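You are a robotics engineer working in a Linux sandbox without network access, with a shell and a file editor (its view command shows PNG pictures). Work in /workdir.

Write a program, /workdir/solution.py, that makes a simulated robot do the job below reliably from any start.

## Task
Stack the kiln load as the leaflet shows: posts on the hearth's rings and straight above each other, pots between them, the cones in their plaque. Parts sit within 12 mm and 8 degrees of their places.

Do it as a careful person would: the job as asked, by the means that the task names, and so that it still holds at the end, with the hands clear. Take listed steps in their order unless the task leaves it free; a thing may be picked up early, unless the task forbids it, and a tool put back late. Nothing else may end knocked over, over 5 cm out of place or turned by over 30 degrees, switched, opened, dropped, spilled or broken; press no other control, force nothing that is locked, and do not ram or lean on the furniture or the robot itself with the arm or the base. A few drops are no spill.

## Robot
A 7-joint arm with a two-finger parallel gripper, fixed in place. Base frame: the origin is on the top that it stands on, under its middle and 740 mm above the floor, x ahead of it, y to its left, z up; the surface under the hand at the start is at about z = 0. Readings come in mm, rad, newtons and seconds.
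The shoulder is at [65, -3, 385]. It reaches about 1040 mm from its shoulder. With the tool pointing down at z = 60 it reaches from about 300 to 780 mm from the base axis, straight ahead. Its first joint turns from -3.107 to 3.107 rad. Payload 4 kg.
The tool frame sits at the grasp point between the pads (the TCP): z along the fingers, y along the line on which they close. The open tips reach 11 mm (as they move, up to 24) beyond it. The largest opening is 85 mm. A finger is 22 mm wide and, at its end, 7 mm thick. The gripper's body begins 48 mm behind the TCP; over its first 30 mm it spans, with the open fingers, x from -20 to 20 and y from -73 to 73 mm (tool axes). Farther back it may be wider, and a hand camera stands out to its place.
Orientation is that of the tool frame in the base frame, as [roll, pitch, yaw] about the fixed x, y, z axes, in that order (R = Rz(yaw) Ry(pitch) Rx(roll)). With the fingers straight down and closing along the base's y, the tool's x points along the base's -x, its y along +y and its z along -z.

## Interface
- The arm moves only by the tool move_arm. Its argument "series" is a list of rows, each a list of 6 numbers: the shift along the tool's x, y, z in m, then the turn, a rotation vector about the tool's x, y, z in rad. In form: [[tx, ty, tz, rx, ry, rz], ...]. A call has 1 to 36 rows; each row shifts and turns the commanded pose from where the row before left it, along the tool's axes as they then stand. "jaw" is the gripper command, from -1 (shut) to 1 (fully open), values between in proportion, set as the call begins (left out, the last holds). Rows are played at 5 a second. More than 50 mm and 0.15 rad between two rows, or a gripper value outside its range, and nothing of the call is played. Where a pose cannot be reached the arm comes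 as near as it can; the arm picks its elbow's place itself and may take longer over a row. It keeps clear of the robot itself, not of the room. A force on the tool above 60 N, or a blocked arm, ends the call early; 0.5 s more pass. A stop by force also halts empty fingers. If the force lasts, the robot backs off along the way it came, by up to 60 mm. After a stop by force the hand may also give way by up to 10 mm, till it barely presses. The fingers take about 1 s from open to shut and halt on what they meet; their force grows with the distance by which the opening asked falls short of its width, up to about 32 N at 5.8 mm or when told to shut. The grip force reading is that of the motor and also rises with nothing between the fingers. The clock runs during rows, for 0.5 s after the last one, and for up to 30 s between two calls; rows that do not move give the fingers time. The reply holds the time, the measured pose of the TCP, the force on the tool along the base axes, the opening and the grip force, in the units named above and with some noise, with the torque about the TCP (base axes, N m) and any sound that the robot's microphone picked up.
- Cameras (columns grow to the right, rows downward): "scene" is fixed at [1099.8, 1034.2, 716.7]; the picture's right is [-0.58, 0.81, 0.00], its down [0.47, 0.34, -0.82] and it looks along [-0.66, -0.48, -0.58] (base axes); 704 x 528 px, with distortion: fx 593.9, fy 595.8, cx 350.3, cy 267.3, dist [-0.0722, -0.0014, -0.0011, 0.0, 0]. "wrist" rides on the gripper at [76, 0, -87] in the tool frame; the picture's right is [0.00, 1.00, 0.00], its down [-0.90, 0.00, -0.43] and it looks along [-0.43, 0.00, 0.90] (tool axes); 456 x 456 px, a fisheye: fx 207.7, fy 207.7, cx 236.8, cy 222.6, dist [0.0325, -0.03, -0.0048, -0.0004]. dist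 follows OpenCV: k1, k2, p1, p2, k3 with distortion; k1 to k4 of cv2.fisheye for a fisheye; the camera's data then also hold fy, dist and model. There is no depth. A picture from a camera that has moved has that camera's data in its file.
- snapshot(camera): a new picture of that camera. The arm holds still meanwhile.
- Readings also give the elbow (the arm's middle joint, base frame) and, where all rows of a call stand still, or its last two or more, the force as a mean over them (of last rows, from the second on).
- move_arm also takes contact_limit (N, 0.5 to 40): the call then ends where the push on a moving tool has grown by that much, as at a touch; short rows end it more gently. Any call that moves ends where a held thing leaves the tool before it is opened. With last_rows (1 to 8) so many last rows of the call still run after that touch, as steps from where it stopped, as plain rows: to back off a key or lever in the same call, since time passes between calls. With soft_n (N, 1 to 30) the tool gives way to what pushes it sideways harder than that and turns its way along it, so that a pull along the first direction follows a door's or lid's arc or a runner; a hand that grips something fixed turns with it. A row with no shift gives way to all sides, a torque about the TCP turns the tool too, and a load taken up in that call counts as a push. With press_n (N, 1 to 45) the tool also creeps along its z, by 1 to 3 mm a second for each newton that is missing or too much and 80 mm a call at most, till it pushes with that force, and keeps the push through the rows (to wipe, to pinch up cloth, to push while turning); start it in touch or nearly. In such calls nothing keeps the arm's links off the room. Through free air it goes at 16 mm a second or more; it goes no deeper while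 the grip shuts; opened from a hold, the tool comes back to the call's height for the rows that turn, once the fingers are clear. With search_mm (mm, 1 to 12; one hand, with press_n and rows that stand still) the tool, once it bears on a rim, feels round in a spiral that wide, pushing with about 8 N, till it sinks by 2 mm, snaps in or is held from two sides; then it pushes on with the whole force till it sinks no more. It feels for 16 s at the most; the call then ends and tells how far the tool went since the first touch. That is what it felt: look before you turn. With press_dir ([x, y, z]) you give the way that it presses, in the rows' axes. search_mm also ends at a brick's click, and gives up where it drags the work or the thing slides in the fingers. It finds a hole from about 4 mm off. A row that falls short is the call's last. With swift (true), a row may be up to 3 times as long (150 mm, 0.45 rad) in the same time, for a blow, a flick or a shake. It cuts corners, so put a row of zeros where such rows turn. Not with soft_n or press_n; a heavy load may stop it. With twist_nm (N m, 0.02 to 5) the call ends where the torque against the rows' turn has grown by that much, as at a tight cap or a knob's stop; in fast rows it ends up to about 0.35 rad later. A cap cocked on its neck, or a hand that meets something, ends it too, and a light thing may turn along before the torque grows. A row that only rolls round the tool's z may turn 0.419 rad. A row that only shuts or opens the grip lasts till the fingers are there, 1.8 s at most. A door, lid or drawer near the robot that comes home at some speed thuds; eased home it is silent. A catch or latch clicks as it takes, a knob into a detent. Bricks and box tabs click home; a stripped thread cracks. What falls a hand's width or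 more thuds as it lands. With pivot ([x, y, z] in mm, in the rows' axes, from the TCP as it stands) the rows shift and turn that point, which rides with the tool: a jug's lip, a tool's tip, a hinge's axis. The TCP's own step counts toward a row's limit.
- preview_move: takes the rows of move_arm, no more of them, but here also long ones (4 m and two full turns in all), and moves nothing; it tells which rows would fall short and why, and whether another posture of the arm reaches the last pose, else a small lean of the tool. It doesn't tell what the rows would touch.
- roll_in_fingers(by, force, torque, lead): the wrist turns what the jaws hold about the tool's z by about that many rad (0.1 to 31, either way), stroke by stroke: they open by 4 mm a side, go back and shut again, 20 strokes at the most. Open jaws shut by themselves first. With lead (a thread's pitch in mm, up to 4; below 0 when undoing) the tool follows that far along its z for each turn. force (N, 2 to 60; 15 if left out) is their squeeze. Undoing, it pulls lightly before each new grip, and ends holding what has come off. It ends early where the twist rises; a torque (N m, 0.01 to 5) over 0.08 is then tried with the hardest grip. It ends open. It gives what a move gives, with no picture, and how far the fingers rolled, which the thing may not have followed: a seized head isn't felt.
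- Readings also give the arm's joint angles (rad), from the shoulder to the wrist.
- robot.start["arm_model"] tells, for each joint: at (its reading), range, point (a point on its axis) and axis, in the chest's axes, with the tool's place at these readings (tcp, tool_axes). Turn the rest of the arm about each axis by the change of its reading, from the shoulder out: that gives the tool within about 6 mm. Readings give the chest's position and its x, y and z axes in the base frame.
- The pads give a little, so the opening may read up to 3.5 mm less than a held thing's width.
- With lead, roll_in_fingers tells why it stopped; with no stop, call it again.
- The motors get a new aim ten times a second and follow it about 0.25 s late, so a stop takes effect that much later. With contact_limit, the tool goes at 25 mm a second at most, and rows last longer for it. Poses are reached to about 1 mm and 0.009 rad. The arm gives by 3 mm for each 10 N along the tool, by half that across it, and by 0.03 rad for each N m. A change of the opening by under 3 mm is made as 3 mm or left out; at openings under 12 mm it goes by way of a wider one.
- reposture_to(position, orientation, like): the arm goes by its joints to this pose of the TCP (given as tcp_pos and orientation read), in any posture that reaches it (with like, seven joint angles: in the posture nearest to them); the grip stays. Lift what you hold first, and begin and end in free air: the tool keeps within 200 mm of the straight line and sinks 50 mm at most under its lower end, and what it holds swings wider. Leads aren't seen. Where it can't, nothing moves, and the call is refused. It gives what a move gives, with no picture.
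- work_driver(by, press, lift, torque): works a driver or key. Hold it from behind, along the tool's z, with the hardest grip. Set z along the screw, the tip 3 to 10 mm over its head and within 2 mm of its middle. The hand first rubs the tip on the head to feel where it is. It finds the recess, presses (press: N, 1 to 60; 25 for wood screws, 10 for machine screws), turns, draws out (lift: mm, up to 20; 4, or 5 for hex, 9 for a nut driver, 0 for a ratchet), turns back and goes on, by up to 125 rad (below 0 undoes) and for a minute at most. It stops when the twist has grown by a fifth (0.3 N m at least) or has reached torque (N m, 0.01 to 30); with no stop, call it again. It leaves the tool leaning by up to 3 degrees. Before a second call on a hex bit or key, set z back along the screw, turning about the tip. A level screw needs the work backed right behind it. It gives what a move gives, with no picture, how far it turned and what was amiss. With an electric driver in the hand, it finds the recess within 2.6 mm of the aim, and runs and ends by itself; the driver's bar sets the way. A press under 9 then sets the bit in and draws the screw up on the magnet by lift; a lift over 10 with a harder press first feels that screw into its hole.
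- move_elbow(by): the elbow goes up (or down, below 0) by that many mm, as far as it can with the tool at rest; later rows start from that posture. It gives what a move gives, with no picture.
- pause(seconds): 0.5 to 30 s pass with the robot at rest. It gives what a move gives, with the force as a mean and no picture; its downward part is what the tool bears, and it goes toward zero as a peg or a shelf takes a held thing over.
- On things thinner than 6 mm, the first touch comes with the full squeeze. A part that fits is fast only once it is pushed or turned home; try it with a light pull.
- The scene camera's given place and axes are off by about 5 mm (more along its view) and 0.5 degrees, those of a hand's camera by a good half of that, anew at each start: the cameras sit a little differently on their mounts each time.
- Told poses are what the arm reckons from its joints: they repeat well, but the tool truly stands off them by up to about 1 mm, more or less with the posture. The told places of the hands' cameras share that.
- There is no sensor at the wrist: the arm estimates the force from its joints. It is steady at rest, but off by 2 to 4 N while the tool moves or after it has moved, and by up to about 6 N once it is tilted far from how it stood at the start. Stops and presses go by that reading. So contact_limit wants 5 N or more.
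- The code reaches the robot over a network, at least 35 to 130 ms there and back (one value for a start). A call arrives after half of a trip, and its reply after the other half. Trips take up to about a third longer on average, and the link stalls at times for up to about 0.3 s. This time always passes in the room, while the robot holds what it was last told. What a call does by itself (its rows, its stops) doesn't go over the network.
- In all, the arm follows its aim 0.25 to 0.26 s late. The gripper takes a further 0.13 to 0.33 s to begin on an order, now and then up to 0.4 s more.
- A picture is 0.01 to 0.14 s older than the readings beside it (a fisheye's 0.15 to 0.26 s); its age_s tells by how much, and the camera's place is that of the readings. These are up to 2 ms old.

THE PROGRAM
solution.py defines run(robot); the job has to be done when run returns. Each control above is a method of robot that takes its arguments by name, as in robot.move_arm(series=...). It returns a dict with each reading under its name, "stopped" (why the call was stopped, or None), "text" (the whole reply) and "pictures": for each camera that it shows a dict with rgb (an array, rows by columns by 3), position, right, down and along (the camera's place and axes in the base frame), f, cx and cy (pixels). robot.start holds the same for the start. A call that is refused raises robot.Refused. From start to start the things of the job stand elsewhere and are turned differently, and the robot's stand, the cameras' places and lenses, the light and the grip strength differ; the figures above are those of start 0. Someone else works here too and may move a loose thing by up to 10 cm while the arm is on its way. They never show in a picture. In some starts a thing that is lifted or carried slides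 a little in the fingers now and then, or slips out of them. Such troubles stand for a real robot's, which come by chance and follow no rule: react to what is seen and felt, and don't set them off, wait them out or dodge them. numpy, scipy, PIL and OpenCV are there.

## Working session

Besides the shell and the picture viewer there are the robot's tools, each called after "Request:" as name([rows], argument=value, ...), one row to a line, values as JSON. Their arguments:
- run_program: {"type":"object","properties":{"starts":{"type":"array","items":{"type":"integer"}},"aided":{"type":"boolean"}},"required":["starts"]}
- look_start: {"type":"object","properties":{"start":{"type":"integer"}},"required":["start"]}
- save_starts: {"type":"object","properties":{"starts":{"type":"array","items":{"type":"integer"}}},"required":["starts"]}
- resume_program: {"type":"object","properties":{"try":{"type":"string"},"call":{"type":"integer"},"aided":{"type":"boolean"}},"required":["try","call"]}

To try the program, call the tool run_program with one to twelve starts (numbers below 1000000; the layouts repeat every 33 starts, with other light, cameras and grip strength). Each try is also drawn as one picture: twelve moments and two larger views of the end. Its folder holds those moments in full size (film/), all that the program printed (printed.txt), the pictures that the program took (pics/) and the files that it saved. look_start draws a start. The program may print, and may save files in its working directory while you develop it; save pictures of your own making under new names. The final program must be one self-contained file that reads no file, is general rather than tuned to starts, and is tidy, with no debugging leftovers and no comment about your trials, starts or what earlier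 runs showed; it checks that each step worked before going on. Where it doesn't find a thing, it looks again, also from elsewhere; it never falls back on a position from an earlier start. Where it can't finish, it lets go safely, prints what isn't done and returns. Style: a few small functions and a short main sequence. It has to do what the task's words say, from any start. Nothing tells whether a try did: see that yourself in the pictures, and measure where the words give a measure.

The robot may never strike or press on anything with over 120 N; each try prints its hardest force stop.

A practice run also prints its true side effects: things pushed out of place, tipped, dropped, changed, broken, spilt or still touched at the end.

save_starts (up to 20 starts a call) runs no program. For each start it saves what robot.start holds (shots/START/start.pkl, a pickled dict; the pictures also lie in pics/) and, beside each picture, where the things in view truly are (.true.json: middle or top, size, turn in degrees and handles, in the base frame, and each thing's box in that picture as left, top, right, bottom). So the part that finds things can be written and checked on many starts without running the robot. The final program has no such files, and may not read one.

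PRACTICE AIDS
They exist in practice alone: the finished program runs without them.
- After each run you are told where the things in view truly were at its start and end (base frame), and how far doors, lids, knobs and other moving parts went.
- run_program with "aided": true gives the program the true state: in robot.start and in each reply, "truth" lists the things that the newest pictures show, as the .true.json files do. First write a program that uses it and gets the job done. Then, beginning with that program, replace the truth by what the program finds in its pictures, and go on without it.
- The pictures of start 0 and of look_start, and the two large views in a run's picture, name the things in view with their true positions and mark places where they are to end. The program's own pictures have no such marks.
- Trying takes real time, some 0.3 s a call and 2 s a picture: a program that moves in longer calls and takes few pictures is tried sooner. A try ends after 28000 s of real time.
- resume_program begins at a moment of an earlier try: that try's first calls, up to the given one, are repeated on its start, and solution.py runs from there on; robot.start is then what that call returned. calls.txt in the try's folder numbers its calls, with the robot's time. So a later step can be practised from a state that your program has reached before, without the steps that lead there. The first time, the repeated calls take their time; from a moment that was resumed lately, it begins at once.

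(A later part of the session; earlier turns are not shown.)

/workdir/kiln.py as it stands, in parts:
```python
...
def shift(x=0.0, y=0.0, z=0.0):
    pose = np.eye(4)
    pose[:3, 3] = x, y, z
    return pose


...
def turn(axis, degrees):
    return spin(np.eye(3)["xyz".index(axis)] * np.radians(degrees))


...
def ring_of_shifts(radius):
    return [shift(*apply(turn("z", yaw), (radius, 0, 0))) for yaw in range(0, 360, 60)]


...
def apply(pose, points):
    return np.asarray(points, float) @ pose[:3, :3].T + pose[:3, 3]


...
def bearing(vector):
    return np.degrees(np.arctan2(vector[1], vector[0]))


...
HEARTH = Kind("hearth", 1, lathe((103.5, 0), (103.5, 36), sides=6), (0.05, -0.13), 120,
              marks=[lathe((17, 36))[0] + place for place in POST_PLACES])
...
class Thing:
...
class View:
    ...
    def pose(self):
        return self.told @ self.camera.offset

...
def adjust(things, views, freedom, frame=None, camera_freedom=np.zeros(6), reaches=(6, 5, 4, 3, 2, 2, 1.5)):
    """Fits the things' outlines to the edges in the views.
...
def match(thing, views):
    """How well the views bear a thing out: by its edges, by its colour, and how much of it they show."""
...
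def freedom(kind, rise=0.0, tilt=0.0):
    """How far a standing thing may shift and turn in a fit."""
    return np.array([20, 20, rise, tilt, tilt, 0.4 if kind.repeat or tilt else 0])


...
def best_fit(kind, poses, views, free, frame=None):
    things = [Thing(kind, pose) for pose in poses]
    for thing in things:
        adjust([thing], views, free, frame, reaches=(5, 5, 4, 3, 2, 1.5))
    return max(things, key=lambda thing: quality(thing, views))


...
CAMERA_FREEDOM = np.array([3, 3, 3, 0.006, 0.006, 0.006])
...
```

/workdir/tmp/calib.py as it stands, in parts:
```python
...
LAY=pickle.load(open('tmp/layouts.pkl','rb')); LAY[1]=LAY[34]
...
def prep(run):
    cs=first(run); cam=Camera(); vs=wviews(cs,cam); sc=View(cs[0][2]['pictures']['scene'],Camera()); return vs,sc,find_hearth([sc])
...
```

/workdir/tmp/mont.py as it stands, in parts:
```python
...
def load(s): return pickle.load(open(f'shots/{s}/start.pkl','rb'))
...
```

View /workdir/tmp/a.png

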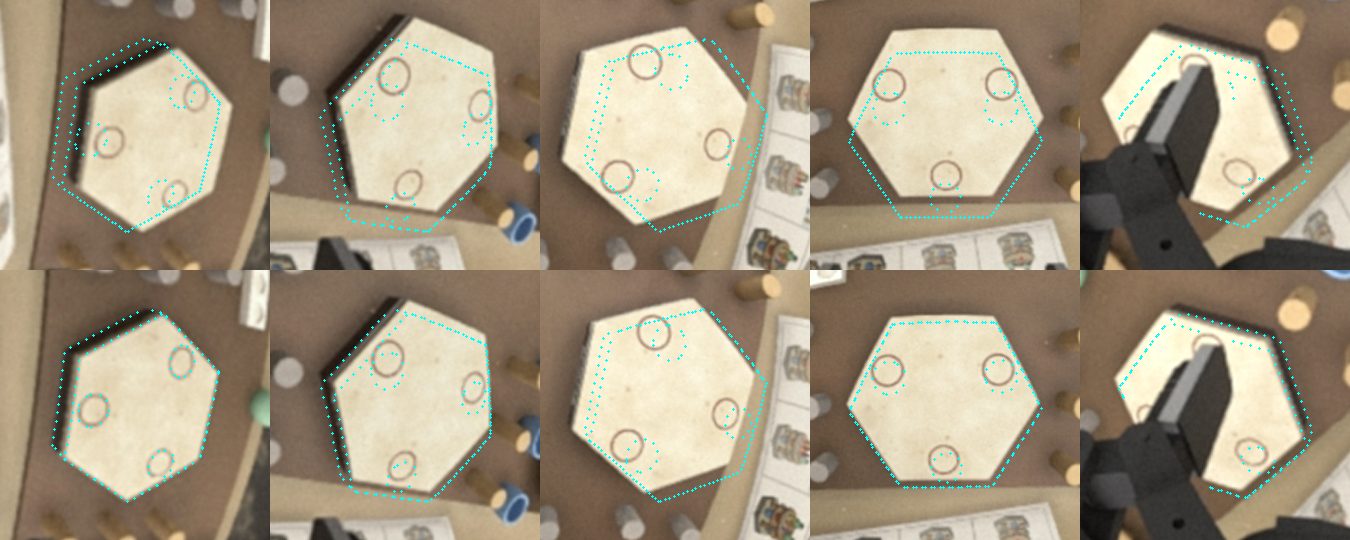

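```bash
cd /workdir; cat > tmp/calib_all.py <<'E'
import sys; sys.path.insert(0,'tmp')
from calib import *
rng=np.random.default_rng(int(sys.argv[1]))
runs=[r.split('/')[1] for r in sorted(glob.glob('runs/02[1-7]*')+glob.glob('runs/03[02]*')) if '026_' not in r][int(sys.argv[1])::2]
out=[]
for run in runs:
    try: vs,sc,H0=prep(run)
    except Exception as e: continue
    T=LAY[int(run.split('start')[1])%33]['H']; cam=vs[0].camera; row=[norm((H0.pose-T)[:2,3]),abs((bearing(H0.pose[:3,0])-bearing(T[:3,0])+180)%360-180)]
    a=rng.uniform(0,360); far=shift(*apply(turn('z',a),(45,0,0)))@T@turn('z',rng.uniform(-4,4))
    for start,multi in ((H0.pose,0),(H0.pose,1),(far,1)):
        cam.offset=np.eye(4); H=Thing(HEARTH,start)
        if multi: H=best_fit(HEARTH,[s@start for s in (np.eye(4),*ring_of_shifts(18),*ring_of_shifts(36))],vs,freedom(HEARTH))
        adjust([H],vs,freedom(HEARTH),camera_freedom=CAMERA_FREEDOM,reaches=(6,5,4,3,2,2) if multi else (12,10,8,6,4,3,2,2))
        row+=[norm((H.pose-T)[:2,3]),match(H,vs)[0]]
    out.append((run,row))
pickle.dump(out,open(f'tmp/calib{sys.argv[1]}.pkl','wb'))
E
export OMP_NUM_THREADS=1; (timeout 560 python tmp/calib_all.py 0 &); timeout 560 python tmp/calib_all.py 1; sleep 15; python - <<'E'
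import pickle,numpy as np; np.set_printoptions(precision=2,suppress=True,linewidth=200)
o=pickle.load(open('tmp/calib0.pkl','rb'))+pickle.load(open('tmp/calib1.pkl','rb')); R=np.array([r for _,r in o]); print(len(o))
print('scene err, yaw | old err q | multi err q | far err q'); print(np.percentile(R,[0,5,50,95,100],axis=0))
for k in (0,2,4,6):
    for i in np.argsort(-R[:,k])[:2]: print(k,o[i][0],R[i])
E
```

```text
83
scene err, yaw | old err q | multi err q | far err q
[[ 1.42  0.    0.29  0.44  0.28  0.8   0.22  0.25]
 [ 3.31  0.01  0.55  0.84  0.55  0.84  0.52  0.33]
 [ 8.15  0.21  1.27  0.89  1.23  0.89  1.46  0.88]
 [15.45  0.63  2.25  0.91  2.25  0.91 15.76  0.9 ]
 [25.36  0.93 11.01  0.91  2.81  0.91 36.24  0.91]]
0 032_start2041 [25.36  0.45 11.01  0.44  0.8   0.89  5.53  0.57]
0 024_start2010 [17.11  0.2   1.18  0.89  1.22  0.89 29.    0.3 ]
2 032_start2041 [25.36  0.45 11.01  0.44  0.8   0.89  5.53  0.57]
2 032_start2043 [11.39  0.26  2.74  0.85  2.81  0.85 20.22  0.31]
4 032_start2043 [11.39  0.26  2.74  0.85  2.81  0.85 20.22  0.31]
4 022_start128 [9.69 0.31 2.62 0.88 2.64 0.88 2.66 0.88]
6 022_start114 [ 6.68  0.24  1.4   0.89  1.42  0.89 36.24  0.27]
6 024_start2010 [17.11  0.2   1.18  0.89  1.22  0.89 29.    0.3 ]
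```

```bash
cd /workdir && ls && wc -l src/*.py && cat build.sh && cat src/f_job.py
```

```text
build.sh
cal.py
core.py
dev.py
ed.py
kiln.py
lib.py
mk.sh
motion.py
pics
runs
shapefit.py
shots
solution.py
src
start0
tmp
   67 src/a_geom.py
  177 src/b_parts.py
  301 src/c_see.py
  129 src/d_arm.py
    3 src/devsay.py
  174 src/e_plan.py
   14 src/exp_head.py
  370 src/f_job.py
   51 src/rec.py
 1286 total
#!/bin/bash
# kiln.py: for offline work; solution.py: with the recorder, or without the DEV lines if "final" is given
cat src/[a-z]_*.py src/devsay.py > kiln.py
if [ "$1" = final ]; then cat src/[a-z]_*.py | grep -v '# DEV$' > solution.py; else cat src/[a-z]_*.py src/rec.py > solution.py; fi


# ---------------------------------------------------------------- keeping track

OVERHEAD = (0, -20, 90, 0)      # the hand's x, y, heading and tilt, from the hearth
LOOKOUTS = [[(-230, 0, 100, 0), (-60, 150, 10, 0), OVERHEAD, (210, 10, 45, 15)],
            [(-300, 100, 60, 0), (-150, -40, 150, 0), (60, 120, 45, 15), (260, -80, 0, 15)]]
CLEAR_FIT = 0.7                 # a fit that is good enough to show that a part has shifted
CAMERA_FREEDOM = np.array([3, 3, 3, 0.006, 0.006, 0.006])


def fills(thing, place):
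    """Whether the thing sits well at the place."""
    offset, repeat = inv(place.pose) @ thing.pose, thing.kind.repeat
    twist = np.radians((bearing(offset[:3, 0]) + repeat / 2) % repeat - repeat / 2) if repeat else 0
    return thing.kind is place.kind and thing.upright and max(norm(offset[:3, 3]), abs(twist) * thing.kind.radius) < 6


def refit(thing, views, trust=0.0):
    """Brings a thing's pose up to date if the fit is better than trust. False if the views show it to be gone."""
    kind, views = thing.kind, [view for view in views if unit(view.pose[:3, 3] - thing.middle)[2] > 0.35]
    if match(thing, views)[2] < 0.5:
        return True
    free = freedom(kind) if thing.upright else freedom(kind, rise=2, tilt=0.1)
    guesses = [thing.pose @ turn("z", yaw) for yaw in ((0, -20, 20) if kind in CONES else (0,))]
    seen = best_fit(kind, guesses, views, free)
    if quality(seen, views) < 0.8:
        guesses = [step @ pose for step in ring_of_shifts(9) for pose in guesses]
        other = best_fit(kind, guesses + [seen.pose @ kind.flip] * bool(kind.mouth), views, free)
        seen = other if quality(other, views) > max(quality(seen, views) + 0.15, 0.6) else seen
    say('   refit', thing.kind.name, (seen.pose - thing.pose)[:3, 3], round(np.degrees(norm(rotvec(inv(thing.pose) @ seen.pose))), 1), np.array(match(seen, views)), seen.pose[:3, 3])  # DEV
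    least = 0.3 if kind in CONES else 0.45
    if quality(seen, views) > max(least, trust):
        thing.pose = seen.pose
    return quality(seen, views) > least


class Bench:
    """The robot at its work, with what it knows of the things round it."""

    def __init__(self, robot):
        self.robot, self.arm, self.camera = robot, Arm(robot), Camera()
        self.fixtures, self.things, self.load = [TABLE, *ROBOT_STAND], [], []
        self.hearth = self.board = self.blocks = None

    def scenery(self, without=None):
        return self.fixtures + [thing for thing in self.things if thing is not without]

    def undone(self):
        return [place for place in self.load if not any(fills(thing, place) for thing in self.things)]

    def loose(self):
        return [thing for thing in self.things if not any(fills(thing, place) for place in self.load)]

    def look(self):
        picture = self.robot.snapshot(camera="wrist")["pictures"]["wrist"]
        say('   picture', self.robot.count, 't', self.arm.reading['clock'])  # DEV
        return View(picture, self.camera, self.arm.measured, self.arm.width)

    def look_at_scene(self):
        return View(self.robot.snapshot(camera="scene")["pictures"]["scene"], Camera())

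    def travel(self, goal, opening=0, carried=None):
        """Goes over everything to above the goal, with the carried thing or with room to open the fingers."""
        arm = self.arm
        balls = (load_balls(arm.width, carried.kind, inv(carried.pose) @ arm.pose) if carried
                 else load_balls(max(arm.width, opening)))
        way = route(arm, arm.joints[4], arm.pose, goal, balls, self.scenery(carried))
        if way is None:
            raise Trouble("no free way")
        raised, (first, *postures) = way
        if apart(raised, arm.pose) > 1:
            arm.go(raised)
        for posture in [first] * int(np.abs(first - arm.joints).max() > 0.4) + postures:
            arm.swing(posture)

    def survey(self, lookouts):
        views = []
        for x, y, heading, tilt in lookouts:
            with suppress(Trouble):
                self.travel(self.hearth.pose @ shift(x, y, 260) @ aim(heading, tilt), opening=85)
                self.arm.go(self.arm.pose, opening=85)
                views.append(self.look())
        return views

    def locate_hearth(self, scene, view):
        """By the scene camera's picture; else by a new one, or by the wrist camera from one side to the other."""
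        hearth = find_hearth([scene]) or find_hearth([self.look_at_scene()])
        views = [view]
        for heading in () if hearth else (75, 45, 15):
            self.travel(turn("z", heading) @ shift(500, 0, 380) @ aim(0))
            self.arm.go(self.arm.pose)
            views.append(self.look())
        self.hearth = hearth or find_hearth(views)
        if self.hearth is None:
            raise Trouble("the hearth was not found")

    def get_bearings(self):
        """Finds the hearth and the leaflet, learns how the wrist camera sits, and finds the parts."""
        scene = View(self.robot.start["pictures"]["scene"], Camera())
        views = [View(self.robot.start["pictures"]["wrist"], self.camera, self.arm.measured, self.arm.width)]
        self.arm.get_ready()
        self.locate_hearth(scene, views[0])
        room_for_leaflet = fixture(box(800, 250, 265), self.hearth.pose @ shift(0, -350, -BOARD))
        self.fixtures += [room_for_leaflet, back_wall(self.hearth.pose)]
        views += self.survey(LOOKOUTS[0])
        adjust([self.hearth], views, freedom(HEARTH), camera_freedom=CAMERA_FREEDOM, reaches=(12, 10, 8, 6, 4, 3, 2, 2))
        self.furnish(views, scene)
        self.take_stock(views)
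        adjust([self.hearth, *(thing for thing in self.things if thing.upright)], views, freedom(HEARTH),
               camera_freedom=CAMERA_FREEDOM, reaches=(3, 2, 2, 1.5, 1.5))
        self.furnish(views, scene)
        say('hearth', self.hearth.pose[:3, 3], bearing(self.hearth.pose[:3, 0]), 'camera', self.camera.offset[:3, 3], rotvec(self.camera.offset) * 1000, self.camera.cast)  # DEV
        self.account_for_all(views)

    def furnish(self, views, scene):
        """Sets out what goes with the hearth, and takes the light's colour from the board."""
        self.board, *self.blocks = ware_board(self.hearth.pose)
        leaflet, wall = find_leaflet(views + [scene], self.hearth), back_wall(self.hearth.pose)
        self.fixtures = [TABLE, *ROBOT_STAND, self.hearth, self.board, *self.blocks, leaflet, wall]
        self.load = kiln_load(self.hearth.pose)
        points = apply(self.board.pose, list(product(range(-420, 421, 20), range(-150, 151, 20), [BOARD])))
        tints = [sample(view.tints, view.project(points))[view.shows(view.project(points))] for view in views]
        self.camera.cast = np.median(np.vstack(tints), axis=0) - BOARD_TINT

    def showing(self, thing, views):
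        """The views in which nothing stands before the thing."""
        top = apply(thing.pose, (0, 0, 0.8 * thing.kind.height))
        return [view for view in views if not any(other.distance(np.linspace(top, view.pose[:3, 3], 60)).min() < 3
                                                  for other in self.scenery(thing))]

    def top_of(self, base):
        """The base, or the highest shelf over it."""
        shelves = [thing for thing in self.things if thing.kind is SHELF and base.under(thing.middle)]
        return max([base, *shelves], key=lambda thing: thing.top)

    def floors(self, kind):
        """What a loose part of the kind may be on. Posts and sockets count as a small floor for the part due there."""
        raised = self.blocks if kind is SHELF else [self.top_of(base) for base in (self.hearth, *self.blocks)]
        due = [place for place in self.undone()[:1] if place.kind is kind and kind in (SHELF, *CONES)]
        return [self.board, *raised, *(fixture(box(50, 50, 1), place.pose @ shift(z=-1)) for place in due)]

    def take_stock(self, views):
        """Checks the parts that are built in, and finds the others anew."""
        loose = self.loose()
        self.things = [thing for thing in self.things
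                       if thing not in loose and refit(thing, self.showing(thing, views), CLEAR_FIT)]
        for kind in PARTS:
            missing = kind.count - sum(thing.kind is kind for thing in self.things)
            for thing in find_parts(kind, missing, views, self.floors(kind), self.scenery()) if missing else []:
                say('   found', kind.name, thing.middle, round(lean(thing.pose)), round(quality(thing, views), 2))  # DEV
                self.things.append(thing)

    def account_for_all(self, views=None):
        """Takes stock, and again from elsewhere if a part is missing."""
        views = views or self.survey(LOOKOUTS[0])
        self.take_stock(views)
        if len(self.things) < len(self.load):
            with suppress(Trouble):
                self.arm.get_ready()
            self.take_stock(views + self.survey(LOOKOUTS[1]))

    def check(self, view):
        """Makes sure that the parts nearby which the view shows are still where they were."""
        for thing in self.things:
            if norm(thing.middle - view.pose[:3, 3]) < 300 and self.showing(thing, [view]):
                edges, _, shown = match(thing, [view])
                if shown > 0.8 and edges < 0.25 and not refit(thing, [view], CLEAR_FIT):
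                    raise Trouble(f"a {thing.kind.name} has moved")


# ---------------------------------------------------------------- choosing what to do

def free_spots(bench, thing):
    """A few spots on the board with room for the thing, near it and within easy reach."""
    points = apply(bench.board.pose, list(product(range(-400, 401, 40), range(-120, 121, 40), [BOARD + 20])))
    room = np.min([other.distance(points) for other in bench.scenery() if other.top > BOARD + 1], axis=0)
    room -= thing.kind.radius
    costs = norm(points - thing.middle, axis=1) + 2 * np.maximum(norm(points, axis=1) - 650, 0)
    costs += 1000 * (room < 20) - 4 * np.minimum(room, 60)
    spots = []
    for _ in range(5):
        best = points[np.argmin(costs)]
        spots.append(np.r_[best[:2], BOARD])
        costs[norm(points - best, axis=1) < 110] = np.inf
    return spots


def places_aside(bench, thing):
    """Free places for a part: upright on the board or on a block; for a fallen one also stages on its way there."""
    kind, spots = thing.kind, free_spots(bench, thing)
    on_blocks = [block.pose @ turn("z", yaw) @ shift(0, 15, bench.top_of(block).top - BOARD)
                 for block, yaw in product(bench.blocks, range(0, 360, 90))
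                 if all(other.kind is SHELF or not block.under(other.middle) for other in bench.things)]
    stages = [(yaw, kind.lies) for yaw in (90, 20, 160) if thing.inverted]
    stages += [(-90, lean(thing.pose))] * int(thing.fallen)
    laid = [tipped(kind, spot, bearing(spot) + yaw, tilt, bench.board) for yaw, tilt in stages for spot in spots]
    return [Thing(kind, pose) for pose in [shift(*spot) for spot in spots] + on_blocks + laid]


def choose_move(bench, skip):
    """The leaflet's next step if it can be done; else a part is stood up or put aside to make way for it."""
    place, loose = bench.undone()[0], bench.loose()
    if place.kind in CONES:
        sockets = apply(next(thing for thing in bench.things if thing.kind is PLAQUE).pose, SOCKETS)[:, :2]
        place.pose[:2, 3] = min(sockets, key=lambda socket: norm(socket - place.pose[:2, 3]))
    strays = [thing for thing in loose if bench.hearth.under(thing.middle)]
    wanted = strays or [thing for thing in loose if thing.kind is place.kind]
    if place.kind is SHELF:
        wanted = sorted(wanted, key=lambda shelf: norm(shelf.middle))[-1:]
    ready = [thing for thing in wanted if thing.kind is place.kind and not thing.fallen]
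    say('STEP', place.kind.name, place.pose[:3, 3], len(strays), len(wanted), len(ready))  # DEV
    move = plan_move(bench.arm, ready, place, bench.scenery(), skip)
    neighbours = [other for thing in wanted for other in (bench.things if strays else loose)
                  if other.distance(thing.corners).min() < 50 and other.top > thing.corners[:, 2].min() + 5]
    aside = (plan_move(bench.arm, [thing], spot, bench.scenery(), skip) for thing in dict.fromkeys(wanted + neighbours)
             if thing.kind is not SHELF for spot in places_aside(bench, thing))
    move = move or next(filter(None, aside), None)
    if move is None:
        raise Trouble(f"no {place.kind.name} was found that can be brought to its place")
    return move


# ---------------------------------------------------------------- the job

def take_aim(bench, move, poses):
    """Looks at the part from the poses and shifts the grasp to suit. False if the hand has no room there."""
    thing, expected, views = move.thing, move.thing.pose, []
    for pose in poses:
        bench.arm.go(pose, step=20, opening=move.hold.opening)
        views.append(bench.look())
    if not refit(thing, views):
        raise Trouble(f"the {thing.kind.name} is not where it was")
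    bench.check(views[-1])
    move.grasp = thing.pose @ inv(expected) @ move.grasp
    ways = np.array([move.grasp, *way_out(move.grasp)])
    return gaps(ways, hand_balls(move.hold.opening), bench.scenery(thing)).min() > 0


def square_up(arm, move):
    """A cone caught askew keeps the fingers wider apart. It is gripped anew, turned the way that narrows them."""
    yaw = 5
    for _ in range(4):
        width = arm.width
        if not 0.3 < width - move.hold.width < 4:
            return
        arm.go(opening=move.hold.opening)
        move.grasp = move.thing.pose @ turn("z", yaw) @ inv(move.thing.pose) @ move.grasp
        arm.go(move.grasp)
        arm.play([], opening=0)
        say('   squared', yaw, width, arm.width)  # DEV
        yaw = yaw if arm.width < width else -yaw


def pick_up(bench, move):
    """Closes in on the part, grips it and lifts it off. False if the move has to be planned anew."""
    arm, thing, hold, hover = bench.arm, move.thing, move.hold, way_out(move.grasp)[-1]
    bench.travel(hover, opening=hold.opening)
    beside = [] if thing.upright else [shift(z=18) @ hover @ shift(y=side) for side in (-35, 35)]
    if not take_aim(bench, move, [pose for pose in beside if arm.slack(arm.postures(pose[None])) > 0.1] or [hover]):
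        return False
    arm.go(way_out(move.grasp)[-1])
    if not take_aim(bench, move, way_out(move.grasp)[:1]):
        return False
    arm.go(way_out(move.grasp)[0], move.grasp, step=5, contact_limit=10)
    arm.play([], opening=0)
    if thing.kind in CONES:
        square_up(arm, move)
    say('   grip', arm.width, arm.reading['grip_force'], arm.reading['ft_force'], (inv(move.grasp) @ arm.measured)[:3, 3])  # DEV
    if thing.kind is not SHELF and abs(arm.width - hold.width) > 4:
        arm.go(opening=hold.opening)
        raise Trouble(f"the fingers missed the {thing.kind.name}")
    arm.go(*lift_off(thing, move.grasp), step=15)
    thing.pose = arm.pose @ inv(hold.carrying)
    say('   lifted', arm.width, arm.reading['mean force'])  # DEV
    DROP(bench, move, 'lifted')  # DEV
    return True


def lower(arm, kind, release):
    """Lowers the held part till it stands. A cone is tried here and there till it goes deeper than its socket's rim."""
    arm.go(shift(z=ABOVE) @ release)
    goals, rim = [release], 6.5
    if kind in CONES and release[2, 3] > CARRY_LEVEL:
        goals += [step @ release for step in (*ring_of_shifts(1.3), np.eye(4), *ring_of_shifts(2.6))]
    for goal in goals:
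        if goal is not release:
            arm.go(shift(z=9) @ arm.pose, shift(z=arm.pose[2, 3] + 9 - goal[2, 3]) @ goal)
        touched = arm.feel_down(shift(z=-6 if kind is SHELF else -12) @ goal)
        height = (arm.measured - release)[2, 3]
        rim = max(rim, height)
        say('   touch', (arm.measured - release)[:3, 3], arm.reading['ft_force'], touched, arm.width)  # DEV
        if kind is SHELF and arm.holding and height < 6:
            return arm.go(release)
        if touched and arm.holding and (len(goals) == 1 or height < rim - 3.5):
            return None
    raise Trouble(f"the {kind.name} did not come to stand")


def check_grip(arm, move):
    if abs(arm.width - move.hold.width) > 4:
        raise Trouble(f"the {move.thing.kind.name} is not held as it should be")


def set_down(bench, move):
    """Carries the part to its place, lets go once it stands there, and looks at it."""
    arm, thing = bench.arm, move.thing
    check_grip(arm, move)
    bench.travel(shift(z=ABOVE) @ move.release, carried=thing)
    DROP(bench, move, 'carried')  # DEV
    check_grip(arm, move)
    lower(arm, thing.kind, move.release)
    arm.go(opening=move.hold.release)
    thing.pose = move.goal
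    near, hover = way_out(arm.pose)
    arm.go(near, near, hover, step=20)
    for view in bench.survey([OVERHEAD]) if thing.kind is SHELF else [bench.look()]:
        if not refit(thing, [view], CLEAR_FIT * (thing.kind in CONES)):
            raise Trouble(f"the {thing.kind.name} is not where it was put")
        bench.check(view)


def let_go(bench, move):
    """Puts back what the fingers still hold, and backs off."""
    arm = bench.arm
    if arm.holding:
        move.thing.pose = arm.pose @ inv(move.hold.carrying)
        with suppress(Trouble):
            bench.travel(lift_off(move.thing, move.grasp)[-1], carried=move.thing)
    if arm.holding:
        arm.feel_down(shift(z=-arm.pose[2, 3]) @ arm.pose)
        arm.play([], opening=move.hold.opening)
    arm.play(through([arm.pose, *way_out(arm.pose)], 20))


def build(bench):
    """Does move after move; after trouble it takes stock, and gives up if that keeps happening."""
    troubles = 0
    for _ in range(2 * len(bench.load)):
        move = None
        try:
            move = choose_move(bench, skip=5 * max(troubles - 1, 0))
            say('   from', move.thing.kind.name, move.thing.pose[:3, 3], 'to', move.goal[:3, 3], 'tilt', round(180 - lean(move.grasp)), round(180 - lean(move.release)), 'width', move.hold.width)  # DEV
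            if pick_up(bench, move):
                set_down(bench, move)
                troubles = 0
            if not bench.undone():
                bench.take_stock(bench.survey(LOOKOUTS[0][1::-1]))
        except Trouble as trouble:
            troubles += 1
            print(f"Looking again: {trouble}.")
            say('TROUBLE', trouble, bench.robot.count)  # DEV
            if move:
                let_go(bench, move)
            bench.account_for_all()
        if troubles > 4 or not bench.undone():
            return


def run(robot):
    robot = Recorder(robot); np.set_printoptions(precision=2, suppress=True, linewidth=200)  # DEV
    bench = Bench(robot)
    try:
        bench.get_bearings()
        build(bench)
    except Trouble as trouble:
        print(f"Not begun: {trouble}.")
    else:
        missing = ", ".join(place.kind.name for place in bench.undone())
        print(f"Not in place: {missing}." if missing else "The kiln load is stacked.")
```

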